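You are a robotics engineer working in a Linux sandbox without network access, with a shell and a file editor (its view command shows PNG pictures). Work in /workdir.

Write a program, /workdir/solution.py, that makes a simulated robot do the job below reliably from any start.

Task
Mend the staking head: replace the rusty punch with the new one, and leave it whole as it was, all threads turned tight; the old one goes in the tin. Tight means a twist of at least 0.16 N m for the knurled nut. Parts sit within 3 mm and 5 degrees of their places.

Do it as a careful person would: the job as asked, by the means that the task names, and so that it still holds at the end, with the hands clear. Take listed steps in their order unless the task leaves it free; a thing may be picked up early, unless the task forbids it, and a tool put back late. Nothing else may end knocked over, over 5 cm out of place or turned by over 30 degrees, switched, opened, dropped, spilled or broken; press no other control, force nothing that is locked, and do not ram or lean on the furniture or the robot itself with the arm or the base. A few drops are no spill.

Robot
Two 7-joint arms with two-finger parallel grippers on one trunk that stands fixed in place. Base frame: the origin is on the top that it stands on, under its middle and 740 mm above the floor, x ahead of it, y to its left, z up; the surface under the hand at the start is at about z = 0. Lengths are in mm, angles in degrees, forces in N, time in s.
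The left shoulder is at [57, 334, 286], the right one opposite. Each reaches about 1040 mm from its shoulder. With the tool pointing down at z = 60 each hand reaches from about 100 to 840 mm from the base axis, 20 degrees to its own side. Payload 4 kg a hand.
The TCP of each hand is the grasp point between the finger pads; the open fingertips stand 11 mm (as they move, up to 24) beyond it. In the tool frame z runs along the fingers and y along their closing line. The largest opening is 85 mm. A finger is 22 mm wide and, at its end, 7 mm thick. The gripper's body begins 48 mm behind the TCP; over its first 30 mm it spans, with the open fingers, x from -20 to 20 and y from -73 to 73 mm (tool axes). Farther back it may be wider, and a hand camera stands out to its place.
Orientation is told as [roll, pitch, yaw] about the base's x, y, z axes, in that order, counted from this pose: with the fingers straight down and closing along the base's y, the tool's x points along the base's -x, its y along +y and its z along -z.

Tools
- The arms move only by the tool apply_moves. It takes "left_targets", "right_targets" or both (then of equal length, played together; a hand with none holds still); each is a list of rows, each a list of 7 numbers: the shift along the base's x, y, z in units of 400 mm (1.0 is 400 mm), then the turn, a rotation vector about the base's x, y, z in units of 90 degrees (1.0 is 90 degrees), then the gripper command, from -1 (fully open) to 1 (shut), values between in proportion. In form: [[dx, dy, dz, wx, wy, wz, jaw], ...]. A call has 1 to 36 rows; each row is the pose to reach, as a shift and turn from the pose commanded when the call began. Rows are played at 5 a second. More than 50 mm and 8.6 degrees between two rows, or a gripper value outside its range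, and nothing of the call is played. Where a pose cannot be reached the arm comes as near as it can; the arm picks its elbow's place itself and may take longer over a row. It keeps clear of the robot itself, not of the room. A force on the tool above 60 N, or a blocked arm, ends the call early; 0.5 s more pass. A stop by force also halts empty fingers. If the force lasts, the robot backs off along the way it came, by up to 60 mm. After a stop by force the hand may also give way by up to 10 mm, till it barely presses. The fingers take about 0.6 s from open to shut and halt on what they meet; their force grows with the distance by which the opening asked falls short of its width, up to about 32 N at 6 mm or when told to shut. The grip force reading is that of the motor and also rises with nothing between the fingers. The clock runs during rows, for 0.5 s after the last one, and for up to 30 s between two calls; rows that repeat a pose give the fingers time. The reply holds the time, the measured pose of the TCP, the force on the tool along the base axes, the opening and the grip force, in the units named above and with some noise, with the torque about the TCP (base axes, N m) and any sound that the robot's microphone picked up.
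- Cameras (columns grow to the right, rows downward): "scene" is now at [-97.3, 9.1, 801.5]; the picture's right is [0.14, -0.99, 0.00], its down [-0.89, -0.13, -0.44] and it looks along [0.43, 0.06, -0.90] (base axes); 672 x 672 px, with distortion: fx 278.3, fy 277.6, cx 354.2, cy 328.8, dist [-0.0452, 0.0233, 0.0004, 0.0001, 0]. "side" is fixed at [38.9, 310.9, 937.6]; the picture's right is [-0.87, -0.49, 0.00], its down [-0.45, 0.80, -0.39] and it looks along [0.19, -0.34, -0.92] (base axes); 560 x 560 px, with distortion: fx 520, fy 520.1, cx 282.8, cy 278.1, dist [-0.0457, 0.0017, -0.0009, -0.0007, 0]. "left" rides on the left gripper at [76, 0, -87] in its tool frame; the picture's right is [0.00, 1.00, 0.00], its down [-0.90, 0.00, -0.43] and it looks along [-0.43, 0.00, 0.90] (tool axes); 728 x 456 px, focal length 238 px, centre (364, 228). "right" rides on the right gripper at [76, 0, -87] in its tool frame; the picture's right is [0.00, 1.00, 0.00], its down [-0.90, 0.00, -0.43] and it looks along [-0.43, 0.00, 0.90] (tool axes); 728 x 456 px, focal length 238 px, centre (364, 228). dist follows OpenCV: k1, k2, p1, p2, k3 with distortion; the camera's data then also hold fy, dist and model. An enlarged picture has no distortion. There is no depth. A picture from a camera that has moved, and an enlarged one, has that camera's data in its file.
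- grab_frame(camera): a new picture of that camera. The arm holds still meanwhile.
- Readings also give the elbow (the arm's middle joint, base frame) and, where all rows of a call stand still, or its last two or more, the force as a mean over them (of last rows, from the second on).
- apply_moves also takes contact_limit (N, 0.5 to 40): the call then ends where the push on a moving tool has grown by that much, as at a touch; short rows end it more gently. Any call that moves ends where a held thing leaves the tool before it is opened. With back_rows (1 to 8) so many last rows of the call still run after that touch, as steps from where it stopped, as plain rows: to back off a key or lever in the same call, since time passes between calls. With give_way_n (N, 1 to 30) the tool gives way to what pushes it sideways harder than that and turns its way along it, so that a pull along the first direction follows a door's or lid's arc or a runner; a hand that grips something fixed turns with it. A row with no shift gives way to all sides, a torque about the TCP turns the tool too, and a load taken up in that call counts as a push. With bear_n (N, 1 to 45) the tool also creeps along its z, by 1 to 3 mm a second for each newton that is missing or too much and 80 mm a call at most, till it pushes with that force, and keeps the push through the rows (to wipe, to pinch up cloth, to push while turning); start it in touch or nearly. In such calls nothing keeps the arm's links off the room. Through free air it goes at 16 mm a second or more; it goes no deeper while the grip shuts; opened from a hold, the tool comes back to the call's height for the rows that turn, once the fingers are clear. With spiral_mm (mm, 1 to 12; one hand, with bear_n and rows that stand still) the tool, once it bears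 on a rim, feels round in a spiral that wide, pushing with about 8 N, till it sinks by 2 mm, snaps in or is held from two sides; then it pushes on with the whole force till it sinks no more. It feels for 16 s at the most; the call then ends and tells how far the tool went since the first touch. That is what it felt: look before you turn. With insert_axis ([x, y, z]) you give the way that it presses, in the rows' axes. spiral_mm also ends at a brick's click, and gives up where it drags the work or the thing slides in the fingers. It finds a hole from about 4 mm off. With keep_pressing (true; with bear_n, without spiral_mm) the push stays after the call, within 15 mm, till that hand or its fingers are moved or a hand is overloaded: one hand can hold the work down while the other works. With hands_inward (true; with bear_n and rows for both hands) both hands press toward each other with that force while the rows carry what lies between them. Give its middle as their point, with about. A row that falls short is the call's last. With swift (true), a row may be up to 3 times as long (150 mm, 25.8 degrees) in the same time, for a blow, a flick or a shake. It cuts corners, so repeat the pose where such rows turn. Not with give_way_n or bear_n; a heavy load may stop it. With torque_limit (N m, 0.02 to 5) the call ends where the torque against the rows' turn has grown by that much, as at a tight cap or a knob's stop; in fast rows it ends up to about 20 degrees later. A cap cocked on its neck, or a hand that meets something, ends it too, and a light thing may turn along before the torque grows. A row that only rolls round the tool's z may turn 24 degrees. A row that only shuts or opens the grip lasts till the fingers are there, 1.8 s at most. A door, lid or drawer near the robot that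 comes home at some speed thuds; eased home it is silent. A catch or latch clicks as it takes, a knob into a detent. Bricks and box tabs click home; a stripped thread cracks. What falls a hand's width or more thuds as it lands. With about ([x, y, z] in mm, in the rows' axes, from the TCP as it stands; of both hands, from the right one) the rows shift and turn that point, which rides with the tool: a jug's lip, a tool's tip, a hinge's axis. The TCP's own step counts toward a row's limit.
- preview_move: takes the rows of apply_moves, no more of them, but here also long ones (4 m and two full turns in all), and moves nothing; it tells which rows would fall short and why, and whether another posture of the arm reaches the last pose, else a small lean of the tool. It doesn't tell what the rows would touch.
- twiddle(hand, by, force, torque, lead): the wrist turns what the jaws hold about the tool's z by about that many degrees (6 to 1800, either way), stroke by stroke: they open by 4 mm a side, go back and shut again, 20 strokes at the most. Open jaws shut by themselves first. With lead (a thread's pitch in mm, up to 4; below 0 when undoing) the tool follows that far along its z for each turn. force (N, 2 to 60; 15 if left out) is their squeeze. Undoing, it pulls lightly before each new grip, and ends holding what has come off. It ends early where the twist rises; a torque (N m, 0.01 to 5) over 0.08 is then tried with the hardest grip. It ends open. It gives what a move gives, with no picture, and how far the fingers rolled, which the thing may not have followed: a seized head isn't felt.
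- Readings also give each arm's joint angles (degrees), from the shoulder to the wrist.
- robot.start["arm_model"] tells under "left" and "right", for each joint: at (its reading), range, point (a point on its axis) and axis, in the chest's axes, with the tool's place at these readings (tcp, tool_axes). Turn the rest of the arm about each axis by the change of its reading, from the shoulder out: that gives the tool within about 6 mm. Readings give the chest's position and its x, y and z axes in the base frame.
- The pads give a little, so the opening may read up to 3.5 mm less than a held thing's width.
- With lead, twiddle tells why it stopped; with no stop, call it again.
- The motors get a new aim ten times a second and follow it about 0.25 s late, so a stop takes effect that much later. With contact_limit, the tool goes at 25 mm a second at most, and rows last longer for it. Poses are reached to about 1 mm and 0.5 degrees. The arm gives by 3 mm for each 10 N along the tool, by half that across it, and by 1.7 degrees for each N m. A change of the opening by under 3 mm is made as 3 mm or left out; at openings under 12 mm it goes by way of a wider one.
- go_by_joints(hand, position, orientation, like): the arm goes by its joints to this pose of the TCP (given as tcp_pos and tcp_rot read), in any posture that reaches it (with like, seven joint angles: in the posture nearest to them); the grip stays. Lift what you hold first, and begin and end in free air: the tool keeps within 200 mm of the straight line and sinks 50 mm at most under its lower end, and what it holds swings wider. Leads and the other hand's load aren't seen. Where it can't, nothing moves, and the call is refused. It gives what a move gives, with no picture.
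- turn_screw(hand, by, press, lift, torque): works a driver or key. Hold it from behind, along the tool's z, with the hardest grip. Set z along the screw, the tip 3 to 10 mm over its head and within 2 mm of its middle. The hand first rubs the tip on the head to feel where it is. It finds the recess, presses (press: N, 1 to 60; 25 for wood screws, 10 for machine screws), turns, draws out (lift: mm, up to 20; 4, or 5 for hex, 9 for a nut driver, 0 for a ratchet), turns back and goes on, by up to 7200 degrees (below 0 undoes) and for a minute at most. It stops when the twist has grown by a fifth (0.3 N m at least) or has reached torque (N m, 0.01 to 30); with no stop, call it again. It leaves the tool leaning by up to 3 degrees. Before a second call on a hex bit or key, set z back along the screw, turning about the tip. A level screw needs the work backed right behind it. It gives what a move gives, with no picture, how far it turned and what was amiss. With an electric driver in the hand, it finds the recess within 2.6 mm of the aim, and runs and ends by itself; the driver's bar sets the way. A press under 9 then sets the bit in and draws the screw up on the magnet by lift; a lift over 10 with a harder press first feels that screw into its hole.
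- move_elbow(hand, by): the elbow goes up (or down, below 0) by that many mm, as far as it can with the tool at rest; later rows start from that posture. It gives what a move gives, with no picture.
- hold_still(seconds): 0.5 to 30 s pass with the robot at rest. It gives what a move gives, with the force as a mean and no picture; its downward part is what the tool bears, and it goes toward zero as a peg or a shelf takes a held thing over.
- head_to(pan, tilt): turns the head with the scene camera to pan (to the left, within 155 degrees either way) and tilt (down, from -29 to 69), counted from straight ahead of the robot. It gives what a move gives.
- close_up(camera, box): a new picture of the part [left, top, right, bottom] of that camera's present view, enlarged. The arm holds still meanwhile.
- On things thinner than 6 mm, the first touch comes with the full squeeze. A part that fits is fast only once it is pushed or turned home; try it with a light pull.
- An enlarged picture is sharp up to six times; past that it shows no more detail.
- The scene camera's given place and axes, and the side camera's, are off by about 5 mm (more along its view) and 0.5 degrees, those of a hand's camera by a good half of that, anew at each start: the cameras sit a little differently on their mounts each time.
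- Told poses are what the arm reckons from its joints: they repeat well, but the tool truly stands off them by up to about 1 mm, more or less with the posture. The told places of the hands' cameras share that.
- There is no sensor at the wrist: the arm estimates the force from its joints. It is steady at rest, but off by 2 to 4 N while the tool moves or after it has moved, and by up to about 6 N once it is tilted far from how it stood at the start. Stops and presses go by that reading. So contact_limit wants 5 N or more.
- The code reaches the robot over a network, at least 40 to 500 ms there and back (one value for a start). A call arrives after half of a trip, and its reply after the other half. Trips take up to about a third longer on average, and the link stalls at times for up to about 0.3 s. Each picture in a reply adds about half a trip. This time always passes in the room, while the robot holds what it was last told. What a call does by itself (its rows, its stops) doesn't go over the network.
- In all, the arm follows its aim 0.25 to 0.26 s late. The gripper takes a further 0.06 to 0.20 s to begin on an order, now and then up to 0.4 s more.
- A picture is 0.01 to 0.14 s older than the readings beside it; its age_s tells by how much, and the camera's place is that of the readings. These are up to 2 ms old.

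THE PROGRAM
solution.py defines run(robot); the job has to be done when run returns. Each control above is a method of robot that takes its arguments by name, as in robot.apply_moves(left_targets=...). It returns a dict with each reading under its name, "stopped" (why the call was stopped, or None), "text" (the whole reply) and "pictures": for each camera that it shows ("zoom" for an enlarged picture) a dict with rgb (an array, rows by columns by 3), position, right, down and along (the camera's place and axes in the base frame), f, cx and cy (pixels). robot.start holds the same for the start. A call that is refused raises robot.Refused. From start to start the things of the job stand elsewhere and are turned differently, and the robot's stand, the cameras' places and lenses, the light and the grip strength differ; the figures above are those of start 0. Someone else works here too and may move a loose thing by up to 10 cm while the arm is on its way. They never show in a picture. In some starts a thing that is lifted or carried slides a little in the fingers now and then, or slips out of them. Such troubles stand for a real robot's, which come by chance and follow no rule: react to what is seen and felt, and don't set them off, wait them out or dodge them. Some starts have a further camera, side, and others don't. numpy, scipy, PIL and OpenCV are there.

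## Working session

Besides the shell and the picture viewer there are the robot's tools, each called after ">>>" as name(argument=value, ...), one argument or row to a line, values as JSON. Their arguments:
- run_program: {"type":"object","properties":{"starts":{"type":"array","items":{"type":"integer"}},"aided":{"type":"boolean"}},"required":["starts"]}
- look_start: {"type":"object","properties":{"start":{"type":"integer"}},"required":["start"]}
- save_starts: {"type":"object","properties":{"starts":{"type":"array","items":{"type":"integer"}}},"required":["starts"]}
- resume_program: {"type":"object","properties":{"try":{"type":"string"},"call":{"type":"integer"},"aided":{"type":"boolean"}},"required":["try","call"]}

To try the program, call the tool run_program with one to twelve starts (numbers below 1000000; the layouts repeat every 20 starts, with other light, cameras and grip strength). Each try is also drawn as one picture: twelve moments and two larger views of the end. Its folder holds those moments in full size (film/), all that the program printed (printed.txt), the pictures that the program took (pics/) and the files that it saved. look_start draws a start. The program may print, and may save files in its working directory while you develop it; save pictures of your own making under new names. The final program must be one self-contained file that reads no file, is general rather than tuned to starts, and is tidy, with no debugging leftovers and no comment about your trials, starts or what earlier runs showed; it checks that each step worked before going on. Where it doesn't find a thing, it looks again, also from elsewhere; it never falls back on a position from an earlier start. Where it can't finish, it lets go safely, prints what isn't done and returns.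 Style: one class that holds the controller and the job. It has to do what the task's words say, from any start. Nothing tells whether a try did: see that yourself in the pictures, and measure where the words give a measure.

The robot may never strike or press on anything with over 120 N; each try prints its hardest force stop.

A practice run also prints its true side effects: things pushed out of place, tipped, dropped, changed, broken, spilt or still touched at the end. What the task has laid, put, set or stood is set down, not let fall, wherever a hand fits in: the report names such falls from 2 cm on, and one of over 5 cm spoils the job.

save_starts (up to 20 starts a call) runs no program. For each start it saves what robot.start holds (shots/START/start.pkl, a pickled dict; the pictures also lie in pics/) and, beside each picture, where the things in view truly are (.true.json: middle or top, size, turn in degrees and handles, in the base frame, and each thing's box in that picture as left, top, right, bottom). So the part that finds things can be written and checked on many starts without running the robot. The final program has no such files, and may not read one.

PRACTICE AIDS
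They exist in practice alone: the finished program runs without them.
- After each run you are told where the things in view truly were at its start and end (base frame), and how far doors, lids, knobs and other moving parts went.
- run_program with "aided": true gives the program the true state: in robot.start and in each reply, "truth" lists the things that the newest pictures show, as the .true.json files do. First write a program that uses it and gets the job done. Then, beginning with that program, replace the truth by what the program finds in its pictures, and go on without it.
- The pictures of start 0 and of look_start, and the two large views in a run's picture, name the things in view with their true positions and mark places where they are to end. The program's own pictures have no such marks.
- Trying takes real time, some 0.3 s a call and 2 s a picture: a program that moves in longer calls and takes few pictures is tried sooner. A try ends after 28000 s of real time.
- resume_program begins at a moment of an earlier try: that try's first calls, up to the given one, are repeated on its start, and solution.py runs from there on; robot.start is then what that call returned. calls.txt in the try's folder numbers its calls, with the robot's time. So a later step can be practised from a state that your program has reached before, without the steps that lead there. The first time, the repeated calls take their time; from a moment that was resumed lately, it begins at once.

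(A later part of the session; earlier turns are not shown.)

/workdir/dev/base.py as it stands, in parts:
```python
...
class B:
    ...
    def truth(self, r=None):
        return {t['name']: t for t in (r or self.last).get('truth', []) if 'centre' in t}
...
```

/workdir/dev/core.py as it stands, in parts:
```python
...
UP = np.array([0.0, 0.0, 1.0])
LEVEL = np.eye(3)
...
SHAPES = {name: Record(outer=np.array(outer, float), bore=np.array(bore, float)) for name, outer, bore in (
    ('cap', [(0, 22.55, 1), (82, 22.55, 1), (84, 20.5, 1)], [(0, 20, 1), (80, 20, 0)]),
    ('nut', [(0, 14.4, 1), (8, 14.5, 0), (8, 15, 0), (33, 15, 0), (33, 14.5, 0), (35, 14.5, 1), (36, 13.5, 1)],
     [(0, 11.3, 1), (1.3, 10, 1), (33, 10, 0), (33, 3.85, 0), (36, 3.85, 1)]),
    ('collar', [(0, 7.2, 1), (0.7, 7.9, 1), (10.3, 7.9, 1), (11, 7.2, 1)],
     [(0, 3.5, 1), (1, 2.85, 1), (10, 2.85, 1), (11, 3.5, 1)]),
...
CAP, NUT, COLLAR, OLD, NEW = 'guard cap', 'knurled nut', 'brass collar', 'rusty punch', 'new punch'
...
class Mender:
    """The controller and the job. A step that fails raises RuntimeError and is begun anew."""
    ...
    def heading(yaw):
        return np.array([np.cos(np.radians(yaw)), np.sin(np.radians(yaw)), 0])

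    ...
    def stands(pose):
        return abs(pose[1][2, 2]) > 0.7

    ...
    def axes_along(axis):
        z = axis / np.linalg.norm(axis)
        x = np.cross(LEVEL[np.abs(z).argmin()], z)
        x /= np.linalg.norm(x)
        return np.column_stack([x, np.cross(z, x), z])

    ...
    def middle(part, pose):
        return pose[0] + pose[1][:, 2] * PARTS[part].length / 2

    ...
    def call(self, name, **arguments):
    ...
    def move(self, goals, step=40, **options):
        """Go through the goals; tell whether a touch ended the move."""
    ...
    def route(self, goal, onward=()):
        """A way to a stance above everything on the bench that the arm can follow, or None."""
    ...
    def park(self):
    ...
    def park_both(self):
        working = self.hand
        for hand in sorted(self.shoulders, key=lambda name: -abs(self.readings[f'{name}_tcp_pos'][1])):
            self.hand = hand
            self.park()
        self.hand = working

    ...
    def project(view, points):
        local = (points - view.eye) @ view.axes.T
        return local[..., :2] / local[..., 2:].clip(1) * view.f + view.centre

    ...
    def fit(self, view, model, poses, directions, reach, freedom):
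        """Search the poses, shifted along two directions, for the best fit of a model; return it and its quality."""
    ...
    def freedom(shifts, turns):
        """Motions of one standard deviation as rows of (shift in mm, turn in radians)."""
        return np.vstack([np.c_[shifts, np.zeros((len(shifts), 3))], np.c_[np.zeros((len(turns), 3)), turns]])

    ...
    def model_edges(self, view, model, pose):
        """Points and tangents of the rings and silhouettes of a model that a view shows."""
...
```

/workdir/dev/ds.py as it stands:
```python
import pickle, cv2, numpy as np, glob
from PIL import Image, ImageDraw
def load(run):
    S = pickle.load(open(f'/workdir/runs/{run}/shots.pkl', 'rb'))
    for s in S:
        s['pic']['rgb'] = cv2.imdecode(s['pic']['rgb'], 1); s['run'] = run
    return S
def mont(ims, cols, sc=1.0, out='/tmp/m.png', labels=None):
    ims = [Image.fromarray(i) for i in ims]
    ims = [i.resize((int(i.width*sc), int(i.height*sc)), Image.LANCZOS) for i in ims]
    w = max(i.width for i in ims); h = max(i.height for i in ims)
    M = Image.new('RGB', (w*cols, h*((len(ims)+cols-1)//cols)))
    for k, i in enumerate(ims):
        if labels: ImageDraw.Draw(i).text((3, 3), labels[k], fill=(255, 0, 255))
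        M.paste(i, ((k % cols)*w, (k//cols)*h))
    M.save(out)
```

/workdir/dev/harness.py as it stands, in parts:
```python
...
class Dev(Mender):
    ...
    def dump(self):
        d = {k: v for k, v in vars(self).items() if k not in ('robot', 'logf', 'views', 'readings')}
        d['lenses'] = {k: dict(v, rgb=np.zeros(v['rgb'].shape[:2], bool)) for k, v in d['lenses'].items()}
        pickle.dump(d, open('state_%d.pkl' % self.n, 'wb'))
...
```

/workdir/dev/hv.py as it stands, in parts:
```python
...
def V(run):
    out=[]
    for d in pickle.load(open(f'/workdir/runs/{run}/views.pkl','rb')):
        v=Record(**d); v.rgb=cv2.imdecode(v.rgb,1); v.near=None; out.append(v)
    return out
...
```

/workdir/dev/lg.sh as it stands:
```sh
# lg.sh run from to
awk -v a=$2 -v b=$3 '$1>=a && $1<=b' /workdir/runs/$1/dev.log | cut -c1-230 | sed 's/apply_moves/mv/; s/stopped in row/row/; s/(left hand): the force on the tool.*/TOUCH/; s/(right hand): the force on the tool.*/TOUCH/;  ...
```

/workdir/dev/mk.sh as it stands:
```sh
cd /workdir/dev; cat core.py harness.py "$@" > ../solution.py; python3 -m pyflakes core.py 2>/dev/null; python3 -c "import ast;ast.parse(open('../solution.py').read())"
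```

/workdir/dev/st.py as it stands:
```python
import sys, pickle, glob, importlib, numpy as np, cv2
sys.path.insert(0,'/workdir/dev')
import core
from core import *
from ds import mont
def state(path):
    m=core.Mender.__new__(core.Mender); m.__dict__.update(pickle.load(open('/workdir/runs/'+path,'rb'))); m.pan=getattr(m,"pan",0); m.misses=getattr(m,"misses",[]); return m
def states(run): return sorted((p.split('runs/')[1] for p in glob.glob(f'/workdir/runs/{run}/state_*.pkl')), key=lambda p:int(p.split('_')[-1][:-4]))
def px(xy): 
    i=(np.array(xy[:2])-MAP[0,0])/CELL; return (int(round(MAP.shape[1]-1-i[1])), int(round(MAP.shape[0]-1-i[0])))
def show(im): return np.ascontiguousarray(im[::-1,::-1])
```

View /tmp/m1.png

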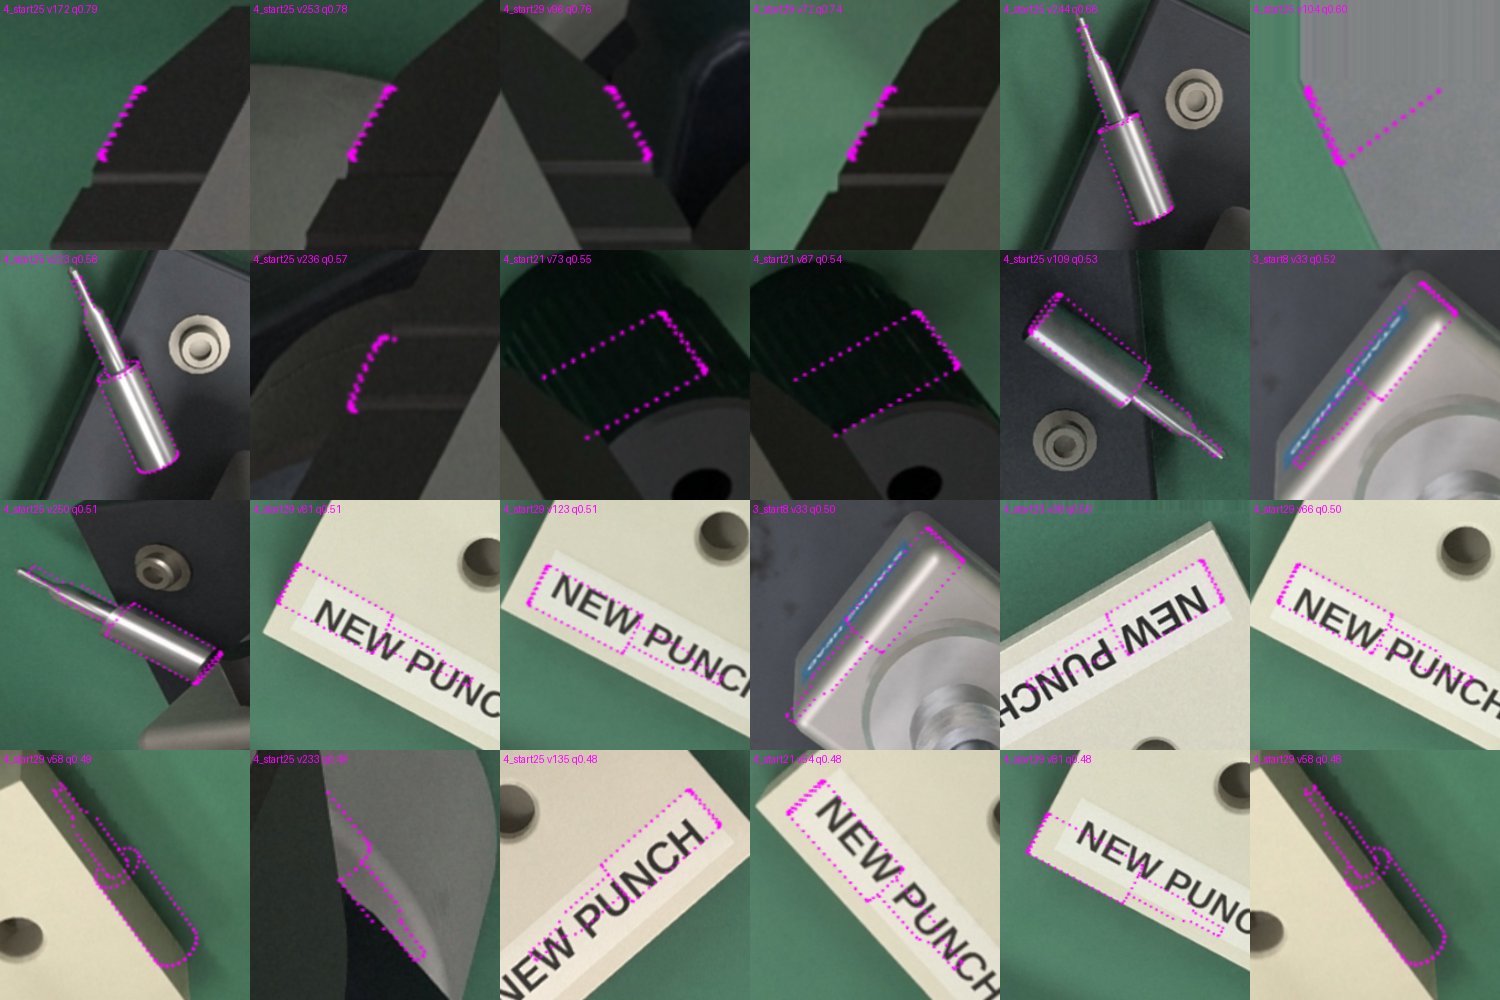

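View /tmp/m2.png

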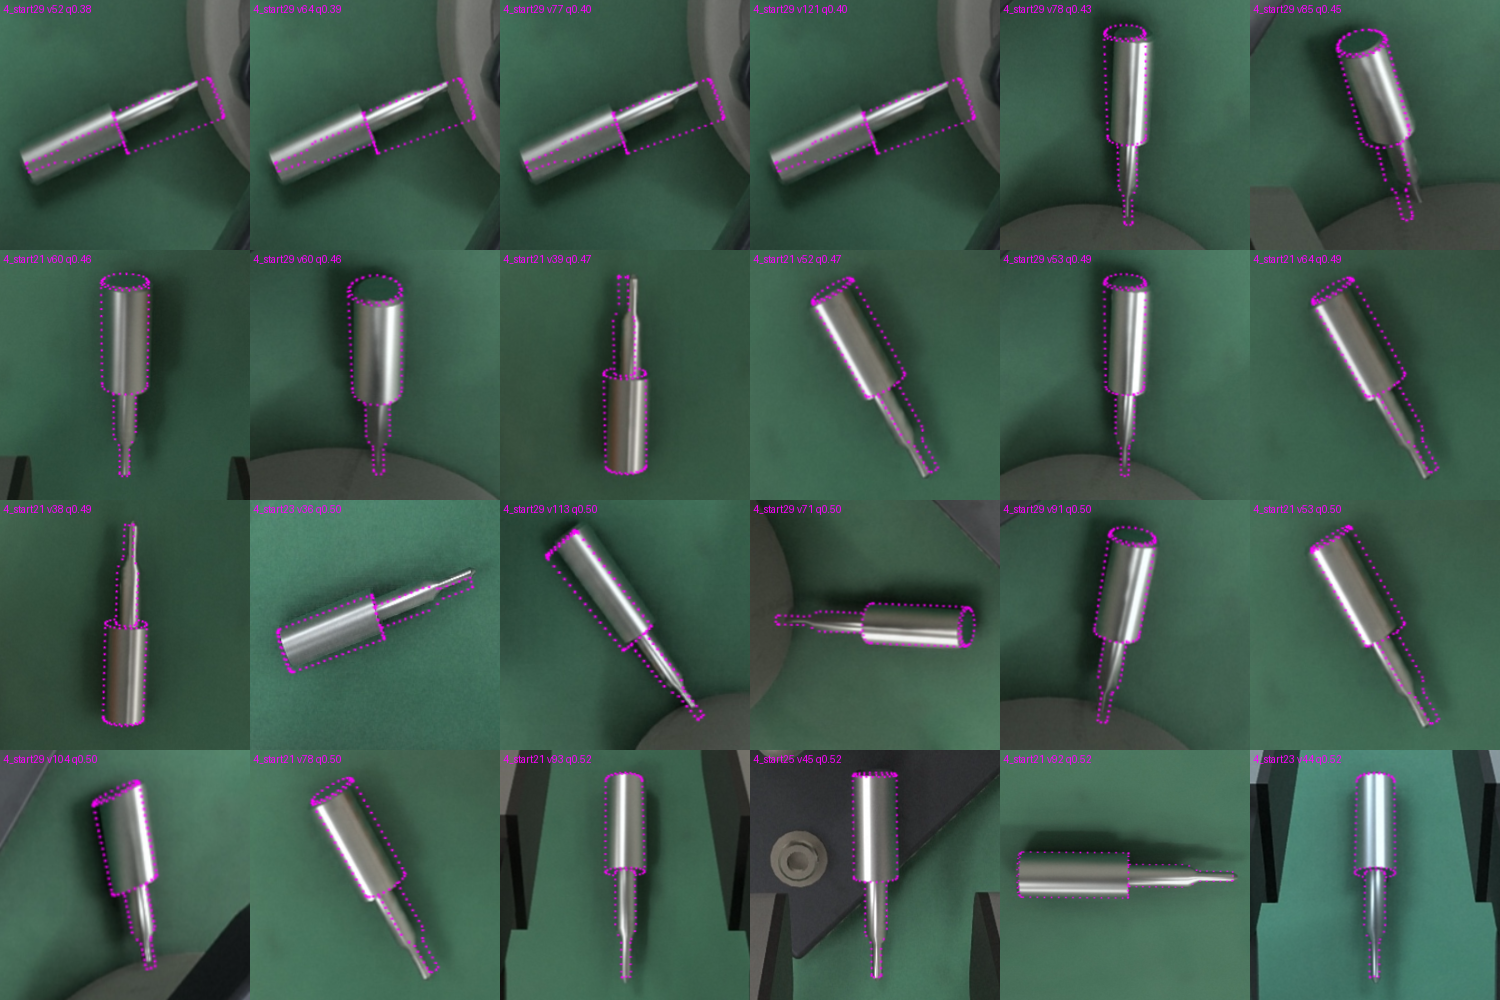

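```bash
cd /workdir/dev; cat > fs2.py <<'E'
from st import *
from hv import V
m=Mender.__new__(Mender)
# plate height from the punch lying on it
vs=V('024_start25')
for k in (45,46,109,223,244,250):
    v=vs[k-1]; F=getattr(v,'fits',[]); 
    if not F: continue
    ax=np.array([-0.40,0.915,0]); out=[]
    for z in (13,15,17,19,21):
        p=(np.array([133,50.5,z])-ax*24,m.axes_along(ax))
        pose,q=m.fit(v,Record(solids=[('punch',0)],others=[],floor=-np.inf),[p],LEVEL[:2],6,m.freedom(np.diag([3,3,.1]),np.diag([.01,.01,.15])))
        out.append((z,round(float(q),2),np.round(m.middle(NEW,pose)[:2],1).tolist()))
    print(k,out)
E
python3 fs2.py; python3 -c "
import json,glob
f=sorted(glob.glob('/workdir/shots/0/pics/*.true.json'))[0]; print(json.dumps(json.load(open(f)))[:1500])"; grep -h "foot_top" -r /workdir/runs/018_start0/dev.log | head -2 | cut -c1-300
```

```text
45 [(13, 0.52, [132.8, 52.8]), (15, 0.52, [133.0, 52.5]), (17, 0.54, [133.1, 52.1]), (19, 0.53, [133.3, 51.8]), (21, 0.51, [133.5, 51.5])]
46 [(13, 0.51, [132.7, 53.4]), (15, 0.55, [132.8, 53.1]), (17, 0.55, [132.9, 52.7]), (19, 0.6, [133.2, 52.1]), (21, 0.58, [133.4, 51.5])]
109 [(13, 0.65, [134.1, 53.1]), (15, 0.65, [133.9, 52.5]), (17, 0.65, [133.7, 52.0]), (19, 0.65, [133.5, 51.6]), (21, 0.62, [133.3, 51.1])]
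223 [(13, 0.63, [133.1, 49.3]), (15, 0.64, [133.1, 50.1]), (17, 0.65, [133.1, 50.9]), (19, 0.64, [133.1, 51.6]), (21, 0.62, [133.0, 52.4])]
244 [(13, 0.63, [133.7, 50.8]), (15, 0.62, [133.5, 51.2]), (17, 0.6, [133.3, 51.6]), (19, 0.57, [133.1, 51.9]), (21, 0.54, [132.8, 52.2])]
250 [(13, 0.65, [126.6, 51.4]), (15, 0.67, [128.6, 51.6]), (17, 0.67, [130.6, 51.8]), (19, 0.67, [132.6, 52.0]), (21, 0.66, [134.6, 52.2])]
{"time_s": 0.0, "things": [{"name": "staking head", "centre": [277.0, 8.0, 52.0], "size": [120.0, 120.0, 104.0], "yaw": -124.0, "tilt": 0, "foot_top_z": [0.0, 104.0], "box": [137, 0, 261, 138]}, {"name": "new punch", "centre": [216.0, -196.0, 30.0], "size": [10.0, 10.0, 48.0], "yaw": -114.0, "tilt": 0, "foot_top_z": [6.0, 54.0], "box": [0, 1, 8, 13]}, {"name": "guard cap", "centre": [277.0, 8.0, 108.0], "size": [45.0, 45.0, 84.0], "yaw": -124.0, "tilt": 0, "foot_top_z": [66.0, 150.0], "box": [50, 1, 187, 85]}, {"name": "tin", "top": [183.0, 233.0, 4.0], "size": [114.0, 84.0], "yaw": -87.0}, {"name": "staking head leaflet", "centre": [540.0, 4.0, 133.0], "size": [420.0, 193.0, 265.0], "yaw": -91.0, "tilt": 0, "foot_top_z": [0.0, 265.0], "box": [0, 192, 360, 443]}, {"name": "blue air hose", "centre": [493.0, 390.0, 4.0], "corners": [[471.0, 484.0, 7.0], [479.0, 310.0, 3.0], [508.0, 308.0, 3.0], [515.0, 484.0, 7.0]], "top_z": 7.0, "box": [409, 204, 522, 237]}, {"name": "tin", "centre": [183.0, 233.0, 13.0], "size": [130.0, 100.0, 25.0], "yaw": -87.0, "tilt": 0, "foot_top_z": [0.0, 25.0], "box": [317, 0, 433, 31]}, {"name": "blue hose plug", "centre": [471.0, 502.0, 7.0], "size": [14.0, 14.0, 40.0], "yaw": 180.0, "tilt": 90, "foot_top_z": [0.0, 14.0], "box": [520, 206, 545, 214]}, {"name": "punch block", "centre": [209.0, -193.0, 8.0], "size": [70.0, 60.0, 16.0],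 "yaw": -114.0, "tilt": 0, "foot_top_z": [0.0, 16.0], "box": [0, 0, 54, 46]}, {"name": "blue hose plug", "centre": [515
191 t378 l sightings v38 knurled nut [[390.0, 228.0, 0.0], [408.0, 252.0, 0.0], [420.0, 224.0, 0.0], [360.0, 228.0, 0.0]] {'name': 'knurled nut', 'centre': [393.0, 231.0, 15.0], 'size': [30.0, 30.0, 36.0], 'yaw': -152.0, 'tilt': 90, 'foot_top_z': [-3.0, 33.0]}
195 t383 l found [401.7 215.2  16.2] [-0.47  0.88  0.03] {'name': 'knurled nut', 'centre': [393.0, 231.0, 15.0], 'size': [30.0, 30.0, 36.0], 'yaw': -152.0, 'tilt': 90, 'foot_top_z': [-3.0, 33.0]}
```

```bash
cd /workdir/dev; cat > fs3.py <<'E'
from st import *
from hv import V
m=state(states('024_start25')[-2]); print(m.head,m.head_yaw)
vs=V('024_start25'); T=vs[45].truth['staking head']; print(T)
ims=[]
for k in (45,109,244,250,43,44):
    v=vs[k-1]; im=v.rgb.copy(); yaw=T['yaw']; c=np.r_[m.head[:2],0]
    def poly(pts,col):
        uv=m.project(v,np.array(pts)); cv2.polylines(im,[np.int32(uv*4)],True,col,1,cv2.LINE_AA,2)
    for z,h,col in ((15.3,60,(255,0,255)),(67.3,26,(255,255,0)),(15.3,26,(255,255,0))):
        poly([c+h*2**.5*m.heading(yaw+45+90*i)+UP*z for i in range(4)],col)
    for i in range(4):
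        at=c+61*m.heading(yaw+45+90*i)
        for z,r,col in ((15.3,7,(255,0,0)),(21.3,5,(0,255,255))): poly([at+r*m.heading(a)+UP*z for a in range(0,360,15)],col)
    ims.append(cv2.resize(im,(728,456)))
mont(ims,2)
E
python3 fs3.py
```

```text
[173.08676997  -0.44959329   1.45504513] 65
{'name': 'staking head', 'centre': [173.0, 0.0, 52.0], 'size': [120.0, 120.0, 104.0], 'yaw': 67.0, 'tilt': 0, 'foot_top_z': [0.0, 104.0]}
```

View /tmp/m.png

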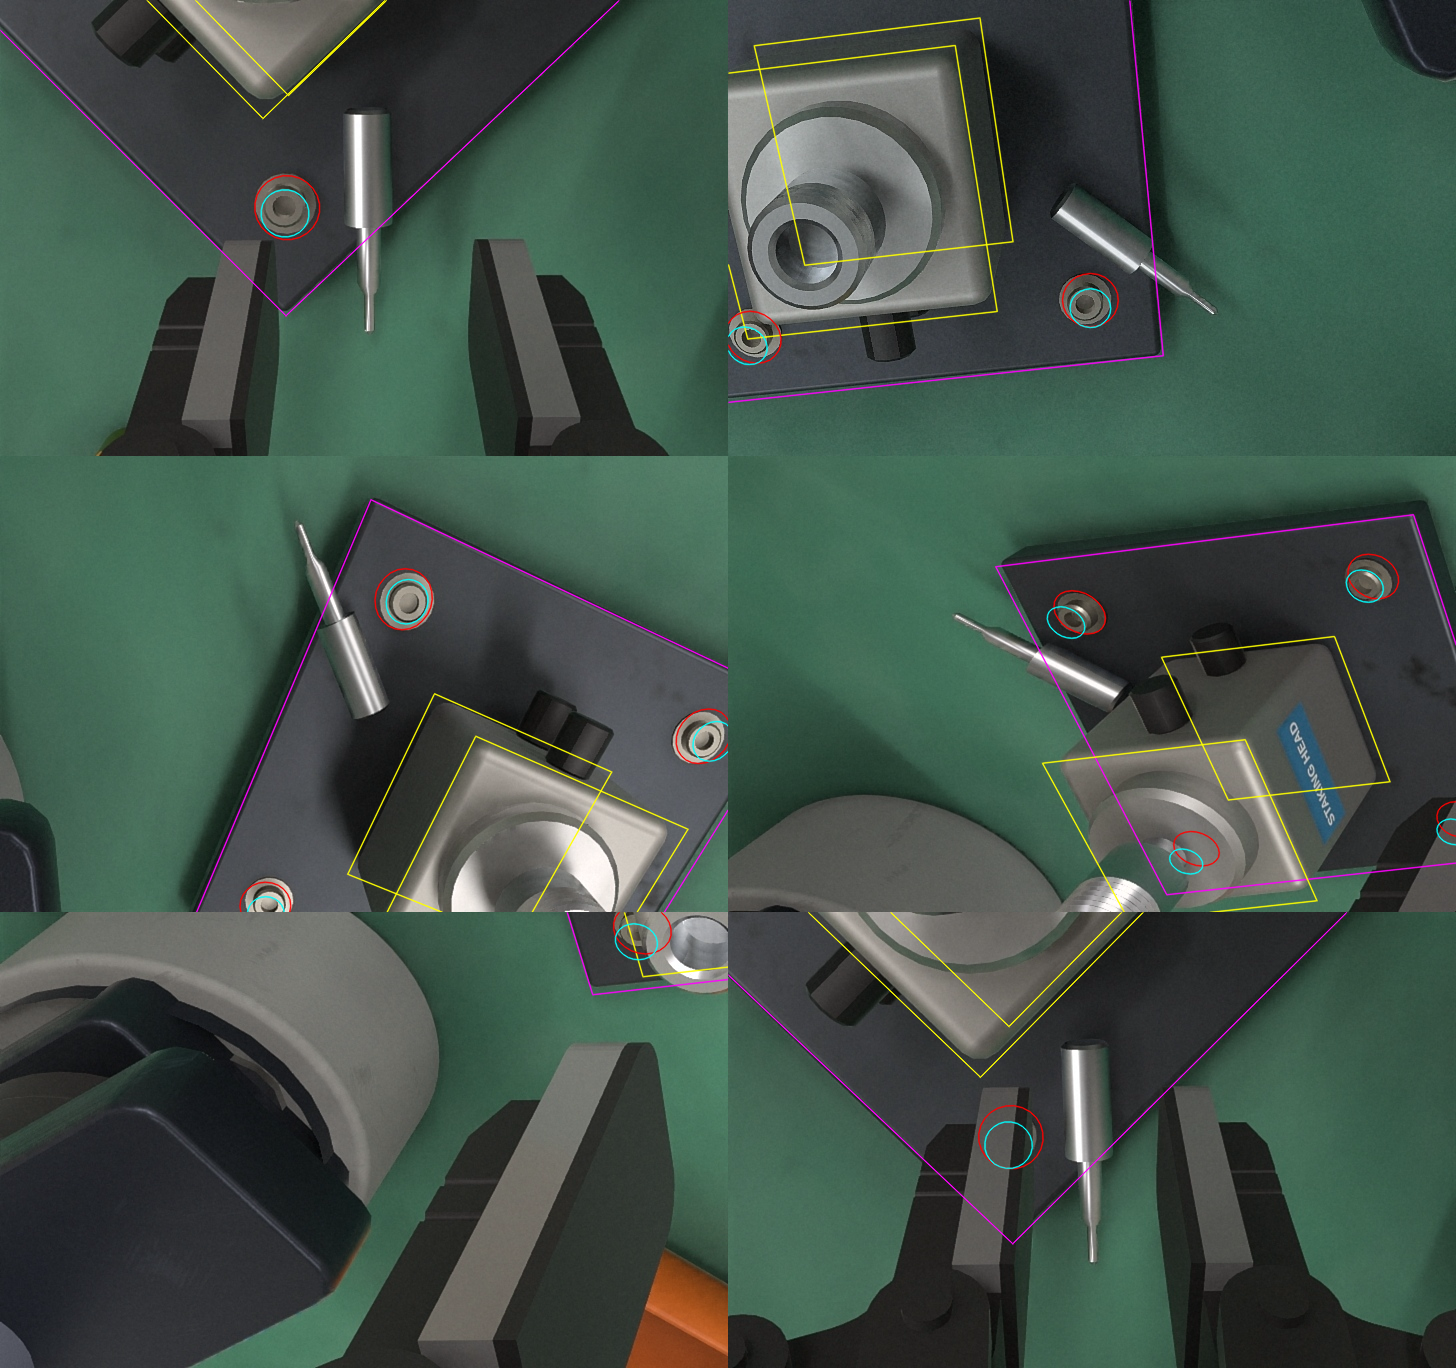

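```bash
cd /workdir/dev; cat > fs4.py <<'E'
from st import *
from hv import V
from multiprocessing import Pool
O=pickle.load(open('/tmp/fs.pkl','rb')); m=Mender.__new__(Mender)
P=SHAPES['punch']
for s in (0.9,0.8,0.72): SHAPES['s%.2f'%s]=Record(outer=P.outer*[1,s,1],bore=P.bore)
SHAPES['ns']=Record(outer=np.array([(0,4.7,0),(0.4,4,1),(24,4,1),(24,2,0),(37,2,0),(39.5,.9,0),(47,.9,1),(48,.4,0)]),bore=P.bore)
names=['punch','s0.90','s0.80','s0.72','ns']
def job(run):
    vs=V(run); out=[]
    o=[x for x in O if x['run']==run and x['part']==NEW and not m.stands(x['pose']) and (x['err']<3.5 or x['q']>0.40)]
    for x in o:
        v=vs[x['k']-1]; f=v.fits[x['i']]; r=[]
        for n in names:
            model=Record(solids=[(n,0)],others=[],floor=-np.inf)
            pose,q=m.fit(v,model,f['poses'],f['directions'],f['reach'],f['freedom'])
            err=np.linalg.norm((m.middle(NEW,pose)-np.array(v.truth[NEW]['centre']))[:2]); cnt=len(m.model_edges(v,model,pose)[0])
            r.append((q,err,cnt))
        out.append((run,x['k'],r))
    return out
if __name__=='__main__':
    R=sum(Pool(4).map(job,sorted({x['run'] for x in O if x['part']==NEW and not m.stands(x['pose'])})),[])
    pickle.dump(R,open('/tmp/fs4.pkl','wb'))
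    for i,n in enumerate(names):
        t=[r[2][i] for r in R if r[2][i][1]<4]; f=[r[2][i] for r in R if r[2][i][1]>12]
        print(n,'true',len(t),np.sort([x[0] for x in t])[[0,2,5,10,len(t)//2]].round(2),'cnt',np.sort([x[2] for x in t])[[0,2,len(t)//2]],'err',np.median([x[1] for x in t]).round(2),
          '| false',np.sort([x[0] for x in f if x[2]>110])[::-1][:8].round(2),'few',np.sort([x[0] for x in f if x[2]<=110])[::-1][:3].round(2))
E
time python3 fs4.py
```

```text
Still running in the background as job /tmp/bash_jobs.1000/4ef3f8659d53 (pid 5119).
```

```bash
cd /workdir/dev; nproc; cat > f_post.py <<'E'
class F(Dev):
    def show(self, t):
        r = self.readings
        print(t, *[(h[0], np.round(r[h + '_joint angles']).astype(int).tolist(), np.round(r[h + '_elbow']).astype(int).tolist()) for h in ('left', 'right')])
    def run(self):
        self.show('start'); self.park_both(); self.show('parked')
        first = {h: list(self.readings[h + '_joint angles']) for h in self.shoulders}
        self.hand = 'left'
        for goal in ([400, 150, 200, -170, 30], [320, -150, 200, 100, -30], [310, 160, 200, 140, 0]):
            g = self.route(np.array(goal, float))
            if g: self.move(g)
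            self.show('at %s %s' % (goal[:2], bool(g)))
        self.park(); self.show('reparked')
        t = self.readings['clock']
        r = self.call('go_by_joints', hand='left', position=[380, 470, 380], orientation=[0, 0, -157.0], like=first['left']); self.show('like %.1fs' % (self.readings['clock'] - t))
        print(self.robot.start['arm_model']['left'])
DEV = F
E
sh mk.sh f_post.py; sh lg.sh 024_start37 89 120 | grep -v "fit v\|preview" | cut -c1-110
```

```text
Shell command timed out.
Tool interaction exceeded 880.0 seconds.
```

>>> run_program(
  starts=[17,3,9],
  aided=true,
)

```text
start 17: the program ran to its end; ended at 35 s after 17 calls; force stops 0; side effects: none; picture: runs/025_start17/film.png
truly, at the start (base frame, mm): staking head middle [291.0, 19.0, 52.0], turned -163.0 degrees; new punch middle [178.0, -147.0, 30.0], turned -101.0 degrees; guard cap middle [291.0, 19.0, 108.0], turned -163.0 degrees; tin top [220.0, 290.0, 4.0], turned -84.0 degrees; staking head leaflet middle [545.0, 69.0, 133.0], turned -101.0 degrees; black air hose middle [493.0, -295.0, 4.0]; punch block middle [170.0, -145.0, 8.0], turned -101.0 degrees; black hose plug middle [471.0, -407.0, 7.0], turned 0.0 degrees; black hose plug middle [515.0, -407.0, 7.0], turned 0.0 degrees; tin middle [220.0, 290.0, 13.0], turned -84.0 degrees; black hose plug middle [557.0, -407.0, 7.0], turned 0.0 degrees; blue air hose middle [493.0, 440.0, 4.0]
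truly, at the end (base frame, mm): staking head middle [291.0, 19.0, 52.0], turned -163.0 degrees; new punch middle [178.0, -147.0, 30.0], turned -101.0 degrees; guard cap middle [291.0, 19.0, 108.0], turned -163.0 degrees; tin top [220.0, 290.0, 4.0], turned -84.0 degrees; black hose plug middle [471.0, -407.0, 7.0], turned 0.0 degrees; blue hose plug middle [471.0, 552.0, 7.0], turned 180.0 degrees; blue air hose middle [493.0, 440.0, 4.0]; black hose plug middle [515.0, -407.0, 7.0], turned 0.0 degrees; blue hose plug middle [515.0, 552.0, 7.0], turned -180.0 degrees; black hose plug middle [557.0, -407.0, 7.0], turned 0.0 degrees; blue hose plug middle [557.0, 552.0, 7.0], turned -180.0 degrees; black air hose middle [493.0, -295.0, 4.0]; tin middle [220.0, 290.0, 13.0], turned -84.0 degrees
start ('l', [130, -38, 66, 91, 36, 104, 120], [233, 521, 619]) ('r', [4, 22, -35, 85, 13, 77, 140], [213, -325, 678])
parked ('l', [15, 5, 43, 89, -3, 87, 4], [100, 326, 705]) ('r', [-16, 5, 9, 88, -1, 87, 1], [92, -345, 705])
at [400, 150] True ('l', [59, 9, 14, 129, 45, 32, -92], [99, 275, 701]) ('r', [-16, 5, 9, 88, -1, 87, 1], [92, -345, 705])
at [320, -150] True ('l', [68, 64, 14, 27, -2, 118, 20], [204, -19, 472]) ('r', [-16, 5, 9, 88, -1, 87, 1], [92, -345, 705])
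at [310, 160] True ('l', [58, 8, 27, 121, -4, 53, 11], [97, 282, 702]) ('r', [-16, 5, 8, 88, -1, 87, 1], [92, -345, 705])
reparked ('l', [29, 6, 60, 90, -5, 87, 8], [107, 313, 704]) ('r', [-16, 5, 8, 88, -1, 87, 1], [92, -345, 705])
like 1.7s ('l', [14, 5, 43, 89, -3, 87, 5], [100, 327, 705]) ('r', [-16, 5, 9, 88, -1, 87, 1], [92, -345, 705])
{'at': [130.14, -38.52, 66.35, 90.9, 35.91, 103.77, 120.38], 'range': [[-175.0, 175.0], [-126.0, 126.0], [-175.0, 175.0], [2.0, 145.0], [-175.0, 175.0], [-117.0, 117.0], [-175.0, 175.0]], 'point': [[60.0, 330.0, -128.3], [64.1, 326.5, 0.0], [153.4, 422.6, 164.6], [233.0, 520.9, 332.9], [330.6, 344.4, 386.0], [382.5, 255.6, 411.1], [382.2, 255.5, 243.7]], 'axis': [[0.0, 0.0, -1.0], [0.7645, -0.6446, 0.0], [0.4015, 0.4761, 0.7824], [0.7686, 0.2893, -0.5705], [0.4916, -0.8378, 0.2375], [0.8626, 0.5059, -0.0009], [-0.0011, 0.0001, -1.0]], 'slides': [False, False, False, False, False, False, False], 'tcp': [382.0, 255.5, 101.6], 'tool_axes': [[-1.0, -0.0002, 0.0011], [-0.0002, 1.0, 0.0001], [-0.0011, 0.0001, -1.0]]}

start 3: the program ran to its end; ended at 26 s after 14 calls; force stops 0; side effects: none; picture: runs/025_start3/film.png
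truly, at the start (base frame, mm): staking head middle [230.0, 73.0, 52.0], turned 100.0 degrees; new punch middle [173.0, 243.0, 30.0], turned 88.0 degrees; guard cap middle [230.0, 73.0, 108.0], turned 100.0 degrees; tin top [130.0, -184.0, 4.0], turned 91.0 degrees; tin middle [130.0, -184.0, 13.0], turned 91.0 degrees; punch block middle [181.0, 243.0, 8.0], turned 88.0 degrees
truly, at the end (base frame, mm): staking head middle [230.0, 73.0, 52.0], turned 100.0 degrees; new punch middle [173.0, 243.0, 30.0], turned 88.0 degrees; guard cap middle [230.0, 73.0, 108.0], turned 100.0 degrees; tin top [130.0, -184.0, 4.0], turned 91.0 degrees
start ('l', [8, 13, 31, 79, -7, 90, -158], [160, 322, 695]) ('r', [38, 18, -6, 88, 2, 74, 135], [164, -256, 687])
parked ('l', [-8, 5, 17, 88, -1, 87, 2], [94, 341, 705]) ('r', [-14, 5, 11, 88, -1, 87, 2], [92, -344, 705])
at [400, 150] True ('l', [42, 10, -6, 128, 50, 36, -98], [116, 287, 701]) ('r', [-14, 5, 11, 88, -1, 87, 2], [93, -344, 705])
at [320, -150] False ('l', [42, 10, -6, 128, 50, 36, -98], [116, 287, 701]) ('r', [-14, 5, 11, 88, -1, 87, 2], [93, -344, 705])
at [310, 160] True ('l', [3, 10, -36, 120, 7, 52, -2], [130, 333, 701]) ('r', [-14, 5, 11, 88, -1, 87, 2], [93, -344, 705])
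reparked ('l', [-28, 5, -5, 88, 0, 88, 0], [90, 353, 705]) ('r', [-14, 5, 11, 88, -1, 87, 2], [93, -344, 705])
like 1.8s ('l', [-12, 5, 14, 88, -1, 87, 2], [94, 343, 705]) ('r', [-14, 5, 11, 88, -1, 87, 2], [93, -344, 705])
{'at': [8.25, 13.24, 30.91, 78.7, -6.7, 90.0, -158.02], 'range': [[-175.0, 175.0], [-126.0, 126.0], [-175.0, 175.0], [2.0, 145.0], [-175.0, 175.0], [-117.0, 117.0], [-175.0, 175.0]], 'point': [[60.0, 330.0, -128.3], [60.8, 335.3, 0.0], [109.4, 334.7, 204.8], [159.5, 321.9, 408.9], [355.1, 394.2, 407.7], [453.4, 433.7, 407.5], [453.0, 433.6, 240.0]], 'axis': [[0.0, 0.0, -1.0], [0.1434, 0.9897, 0.0], [0.2267, -0.0329, 0.9734], [-0.3719, 0.9208, 0.1177], [0.9272, 0.3747, -0.002], [-0.3747, 0.9272, 0.001], [-0.0022, 0.0002, -1.0]], 'slides': [False, False, False, False, False, False, False], 'tcp': [452.7, 433.6, 98.0], 'tool_axes': [[-1.0, -0.0003, 0.0022], [-0.0003, 1.0, 0.0002], [-0.0022, 0.0002, -1.0]]}

start 9: the program ran to its end; ended at 40 s after 17 calls; force stops 0; side effects: none; picture: runs/025_start9/film.png
truly, at the start (base frame, mm): staking head middle [158.0, -65.0, 52.0], turned -83.0 degrees; new punch middle [115.0, -219.0, 30.0], turned -90.0 degrees; guard cap middle [158.0, -65.0, 108.0], turned -83.0 degrees; tin top [96.0, 170.0, 4.0], turned -63.0 degrees; staking head leaflet middle [426.0, -32.0, 133.0], turned -82.0 degrees; black air hose middle [393.0, -395.0, 4.0]; black hose plug middle [415.0, -507.0, 7.0], turned 0.0 degrees; black hose plug middle [371.0, -507.0, 7.0], turned 0.0 degrees; black hose plug middle [457.0, -507.0, 7.0], turned 0.0 degrees
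truly, at the end (base frame, mm): staking head middle [158.0, -65.0, 52.0], turned -83.0 degrees; new punch middle [115.0, -219.0, 30.0], turned -90.0 degrees; guard cap middle [158.0, -65.0, 108.0], turned -83.0 degrees; tin top [96.0, 170.0, 4.0], turned -63.0 degrees; blue hose plug middle [371.0, 452.0, 7.0], turned 180.0 degrees; black hose plug middle [371.0, -507.0, 7.0], turned 0.0 degrees; blue hose plug middle [415.0, 452.0, 7.0], turned -180.0 degrees; black hose plug middle [415.0, -507.0, 7.0], turned 0.0 degrees; blue hose plug middle [457.0, 452.0, 7.0], turned -180.0 degrees; black hose plug middle [457.0, -507.0, 7.0], turned 0.0 degrees; black air hose middle [393.0, -395.0, 4.0]; blue air hose middle [393.0, 341.0, 4.0]
start ('l', [24, 39, -18, 55, 11, 88, 141], [300, 229, 616]) ('r', [114, -38, 75, 96, 37, 94, 141], [173, -558, 622])
parked ('l', [-12, 5, 14, 88, -1, 87, 2], [94, 343, 705]) ('r', [-11, 4, 14, 89, -1, 87, 2], [92, -342, 705])
at [400, 150] True ('l', [38, 10, -10, 128, 50, 36, -98], [118, 291, 701]) ('r', [-11, 4, 14, 89, -1, 87, 2], [93, -342, 705])
at [320, -150] True ('l', [69, 63, 16, 28, -4, 117, 21], [200, -20, 472]) ('r', [-11, 4, 14, 89, -1, 87, 2], [93, -342, 705])
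at [310, 160] True ('l', [58, 8, 27, 121, -5, 53, 12], [98, 280, 702]) ('r', [-11, 4, 14, 89, -1, 87, 2], [92, -342, 705])
reparked ('l', [30, 6, 61, 90, -6, 87, 8], [107, 314, 704]) ('r', [-11, 4, 14, 89, -1, 87, 2], [92, -342, 705])
like 2.8s ('l', [-8, 5, 18, 88, -2, 88, 3], [96, 341, 705]) ('r', [-11, 4, 14, 89, -1, 87, 2], [92, -342, 705])
{'at': [23.95, 38.55, -17.85, 55.07, 11.04, 87.76, 141.44], 'range': [[-175.0, 175.0], [-126.0, 126.0], [-175.0, 175.0], [2.0, 145.0], [-175.0, 175.0], [-117.0, 117.0], [-175.0, 175.0]], 'point': [[60.0, 330.0, -128.3], [62.2, 334.9, 0.0], [184.6, 287.5, 164.6], [300.6, 229.3, 330.3], [459.7, 94.7, 323.4], [542.4, 28.6, 319.3], [542.3, 28.5, 151.9]], 'axis': [[0.0, 0.0, -1.0], [0.406, 0.9139, 0.0], [0.5696, -0.253, 0.782], [0.6055, 0.7725, -0.1911], [0.7818, -0.6224, -0.0387], [0.6228, 0.7824, 0.0003], [0.0005, 0.0, -1.0]], 'slides': [False, False, False, False, False, False, False], 'tcp': [542.4, 28.5, 9.8], 'tool_axes': [[-1.0, -0.0007, -0.0005], [-0.0007, 1.0, 0.0], [0.0005, 0.0, -1.0]]}
```

```bash

```

```text
(no output)
```

```bash
nproc; free -g | head -2; ps aux --sort=-%cpu | head -5 | cut -c1-150; cat /sys/fs/cgroup/memory.max /sys/fs/cgroup/cpu.max 2>/dev/null; du -sh /workdir/runs; ls -la /workdir/runs/024_start25/views.pkl; df -h /workdir | tail -1
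```

```text
2
               total        used        free      shared  buff/cache   available
Mem:               3           0           3           0           0           3
USER       PID %CPU %MEM    VSZ   RSS TTY      STAT START   TIME COMMAND
root        51  4.4  0.0      0     0 ?        S    07:23  18:09 [kswapd0]
root         1  0.3  0.3  66916 12784 ?        S<Ll 07:23   1:33 /process_api --firecracker-init --addr 0.0.0.0:2024 --max-ws-buffer-size 32768 --bloc
root      5145  0.3  0.0      0     0 ?        I    13:55   0:03 [kworker/0:0-virtio_vsock]
2.3G	/workdir/runs
-rw-r--r-- 1 agent agent 28017474 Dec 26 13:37 /workdir/runs/024_start25/views.pkl
/dev/vda        252G  3.8G   78G   5% /
```

```bash
cd /workdir/dev; cat > lv.py <<'E'
from st import *
class V:
    def __init__(s,run): s.d=pickle.load(open(f'/workdir/runs/{run}/views.pkl','rb'))
    def __len__(s): return len(s.d)
    def __getitem__(s,i):
        v=Record(**s.d[i]); v.rgb=cv2.imdecode(v.rgb,1); v.near=None; return v
E
sed -i 's/from hv import V/from lv import V/; s/R=sum(Pool(4).map(job,/R=sum(map(job,/; s/(x\[.err.\]<3.5 or x\[.q.\]>0.40)/(x["err"]<3.5 or x["q"]>0.46)/' fs4.py; sed -i "s/names=\['punch','s0.90','s0.80','s0.72','ns'\]/names=['punch','s0.80','s0.72','ns']/" fs4.py; ulimit -v 2500000; time timeout 500 python3 fs4.py
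```

```text
punch true 86 [0.37 0.4  0.41 0.46 0.55] cnt [210 221 228] err 1.19 | false [0.52 0.51 0.51 0.51 0.51 0.5  0.5  0.49] few [0.8  0.8  0.78]
s0.80 true 86 [0.44 0.47 0.48 0.51 0.6 ] cnt [203 203 209] err 1.5 | false [0.6  0.57 0.55 0.44 0.44 0.43 0.43 0.43] few [0.88 0.81 0.78]
s0.72 true 85 [0.42 0.44 0.46 0.49 0.59] cnt [196 196 201] err 1.59 | false [0.59 0.54 0.53 0.49 0.45 0.43 0.42 0.42] few [0.82 0.8  0.77]
ns true 92 [0.47 0.48 0.5  0.52 0.61] cnt [156 160 181] err 1.55 | false [0.62 0.56 0.52 0.48 0.47 0.4  0.39 0.38] few [0.67 0.67 0.67]
real	5m22.808s
user	5m19.974s
sys	0m1.473s
```

```bash
cd /workdir; sh dev/lg.sh 024_start31 36 62 | grep -v "preview\|mv\|went" | cut -c1-170 | head -30; cd dev; python3 - <<'E'
from lv import *
vs=V('024_start31'); ims=[];lab=[]
for k in (9,10,11,12,13,14):
    if k>len(vs): break
    v=vs[k-1]; ims.append(cv2.resize(v.rgb,(546,342))); lab.append(str(k))
mont(ims,3,labels=lab)
E
```

```text
36 t61 r SEARCH guard cap
41 t68 r   fit v9 ['cap'] n 4 reach 16 at [179.5,96.6,79.2] axis [0,0,1.0] moved [-1.7,8.1,13.2] q 0.21 0.4s
45 t74 r   fit v10 ['cap'] n 4 reach 16 at [165.2,99.9,71.5] axis [0,0,1.0] moved [-16.0,11.3,5.5] q 0.26 0.4s
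45 t74 r sightings v8 guard cap [[204.0,12.0,0.0],[216.0,-24.0,0.0],[184.0,45.0,10.0],[178.0,-16.0,0.0]] ([204.0,7.0,31.0],18.0,102)
49 t80 r   fit v11 ['cap'] n 1 reach 35.0 at [192.9,39.2,0.2] axis [0,0,1.0] moved [-11.1,27.2,0.2] q 0.11 0.2s
49 t80 r   fit v11 ['cap'] n 1 reach 1.5 at [194.0,40.4,84.2] axis [0,0,-1.0] moved [1.4,0.8,0.1] q 0.10 0.0s
49 t80 r   fit v11 ['cap'] n 36 reach 35.0 at [189.0,43.6,23.5] axis [0.32,-0.94,-0.06] moved [27.0,31.6,1.0] q 0.55 0.8s
49 t80 r   fit v11 ['cap'] n 1 reach 1.5 at [216.5,-35.3,18.0] axis [-0.33,0.94,0.07] moved [0.4,0.4,-0.1] q 0.43 0.0s
53 t84 r   fit v12 ['cap'] n 1 reach 35.0 at [189.6,4.3,0.0] axis [0,1.0] moved [-26.4,28.3,0.0] q 0.12 0.2s
53 t84 r   fit v12 ['cap'] n 1 reach 1.5 at [189.9,2.7,84.0] axis [0,0,-1.0] moved [0.6,-1.6,0.0] q 0.11 0.0s
53 t84 r   fit v12 ['cap'] n 36 reach 35.0 at [189.8,44.2,24.1] axis [0.31,-0.95,-0.07] moved [15.8,68.2,1.6] q 0.56 0.8s
53 t84 r   fit v12 ['cap'] n 1 reach 1.5 at [216.5,-34.6,18.1] axis [-0.32,0.94,0.1] moved [0.4,0.7,0.1] q 0.44 0.0s
57 t89 r   fit v13 ['cap'] n 1 reach 35.0 at [189.8,78.3,0.3] axis [0,0,1.0] moved [8.5,32.9,0.3] q 0.26 0.2s
57 t89 r   fit v13 ['cap'] n 1 reach 1.5 at [190.4,78.0,84.4] axis [0,-1.0] moved [0.6,-0.1,0.0] q 0.27 0.0s
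57 t89 r   fit v13 ['cap'] n 36 reach 35.0 at [171.9,46.5,23.1] axis [0.94,0.34,0.0] moved [32.6,1.1,0.6] q 0.56 0.8s
57 t89 r   fit v13 ['cap'] n 1 reach 1.5 at [249.4,76.1,23.0] axis [-0.94,-0.35,-0.0] moved [-1.3,0.7,-0.3] q 0.62 0.0s
57 t89 r   fit v13 ['cap'] n 1 reach 35.0 at [191.4,77.1,9.8] axis [0.01,0.01,1.0] moved [7.2,31.8,-0.2] q 0.25 0.0s
57 t89 r   fit v13 ['cap'] n 1 reach 1.5 at [191.9,77.5,93.8] axis [-0.01,-0.01,-1.0] moved [0.1,-0.2,0.0] q 0.25 0.0s
57 t89 r   fit v13 ['cap'] n 36 reach 35.0 at [250,74.7,31.8] axis [-0.94,-0.35,-0.0] moved [107.8,29.3,-0.7] q 0.61 0.8s
57 t89 r   fit v13 ['cap'] n 1 reach 1.5 at [172.1,45.6,31.2] axis [0.94,0.35,-0.0] moved [0.8,0.3,-0.5] q 0.54 0.0s
61 t95 r   fit v14 ['cap'] n 1 reach 35.0 at [175.4,1.2,-0.1] axis [0,0.01,1.0] moved [-2.6,17.2,-0.1] q 0.15 0.2s
61 t95 r   fit v14 ['cap'] n 1 reach 1.5 at [175.2,1.7,83.8] axis [0,-0.01,-1.0] moved [-0.1,0.1,-0.1] q 0.17 0.0s
61 t95 r   fit v14 ['cap'] n 36 reach 35.0 at [220.7,27.3,22.5] axis [-0.95,-0.31,0.01] moved [84.7,43.3,-0.0] q 0.56 0.8s
61 t95 r   fit v14 ['cap'] n 1 reach 1.5 at [140.8,1.6,23.7] axis [0.95,0.31,-0.01] moved [0,0.1,0.0] q 0.38 0.0s
61 t95 r found [210.6  60.   31.8] [-0.94 -0.35 -0.  ] ([204.0,7.0,31.0],18.0,102)
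61 t95 r MAKE ROOM guard cap
```

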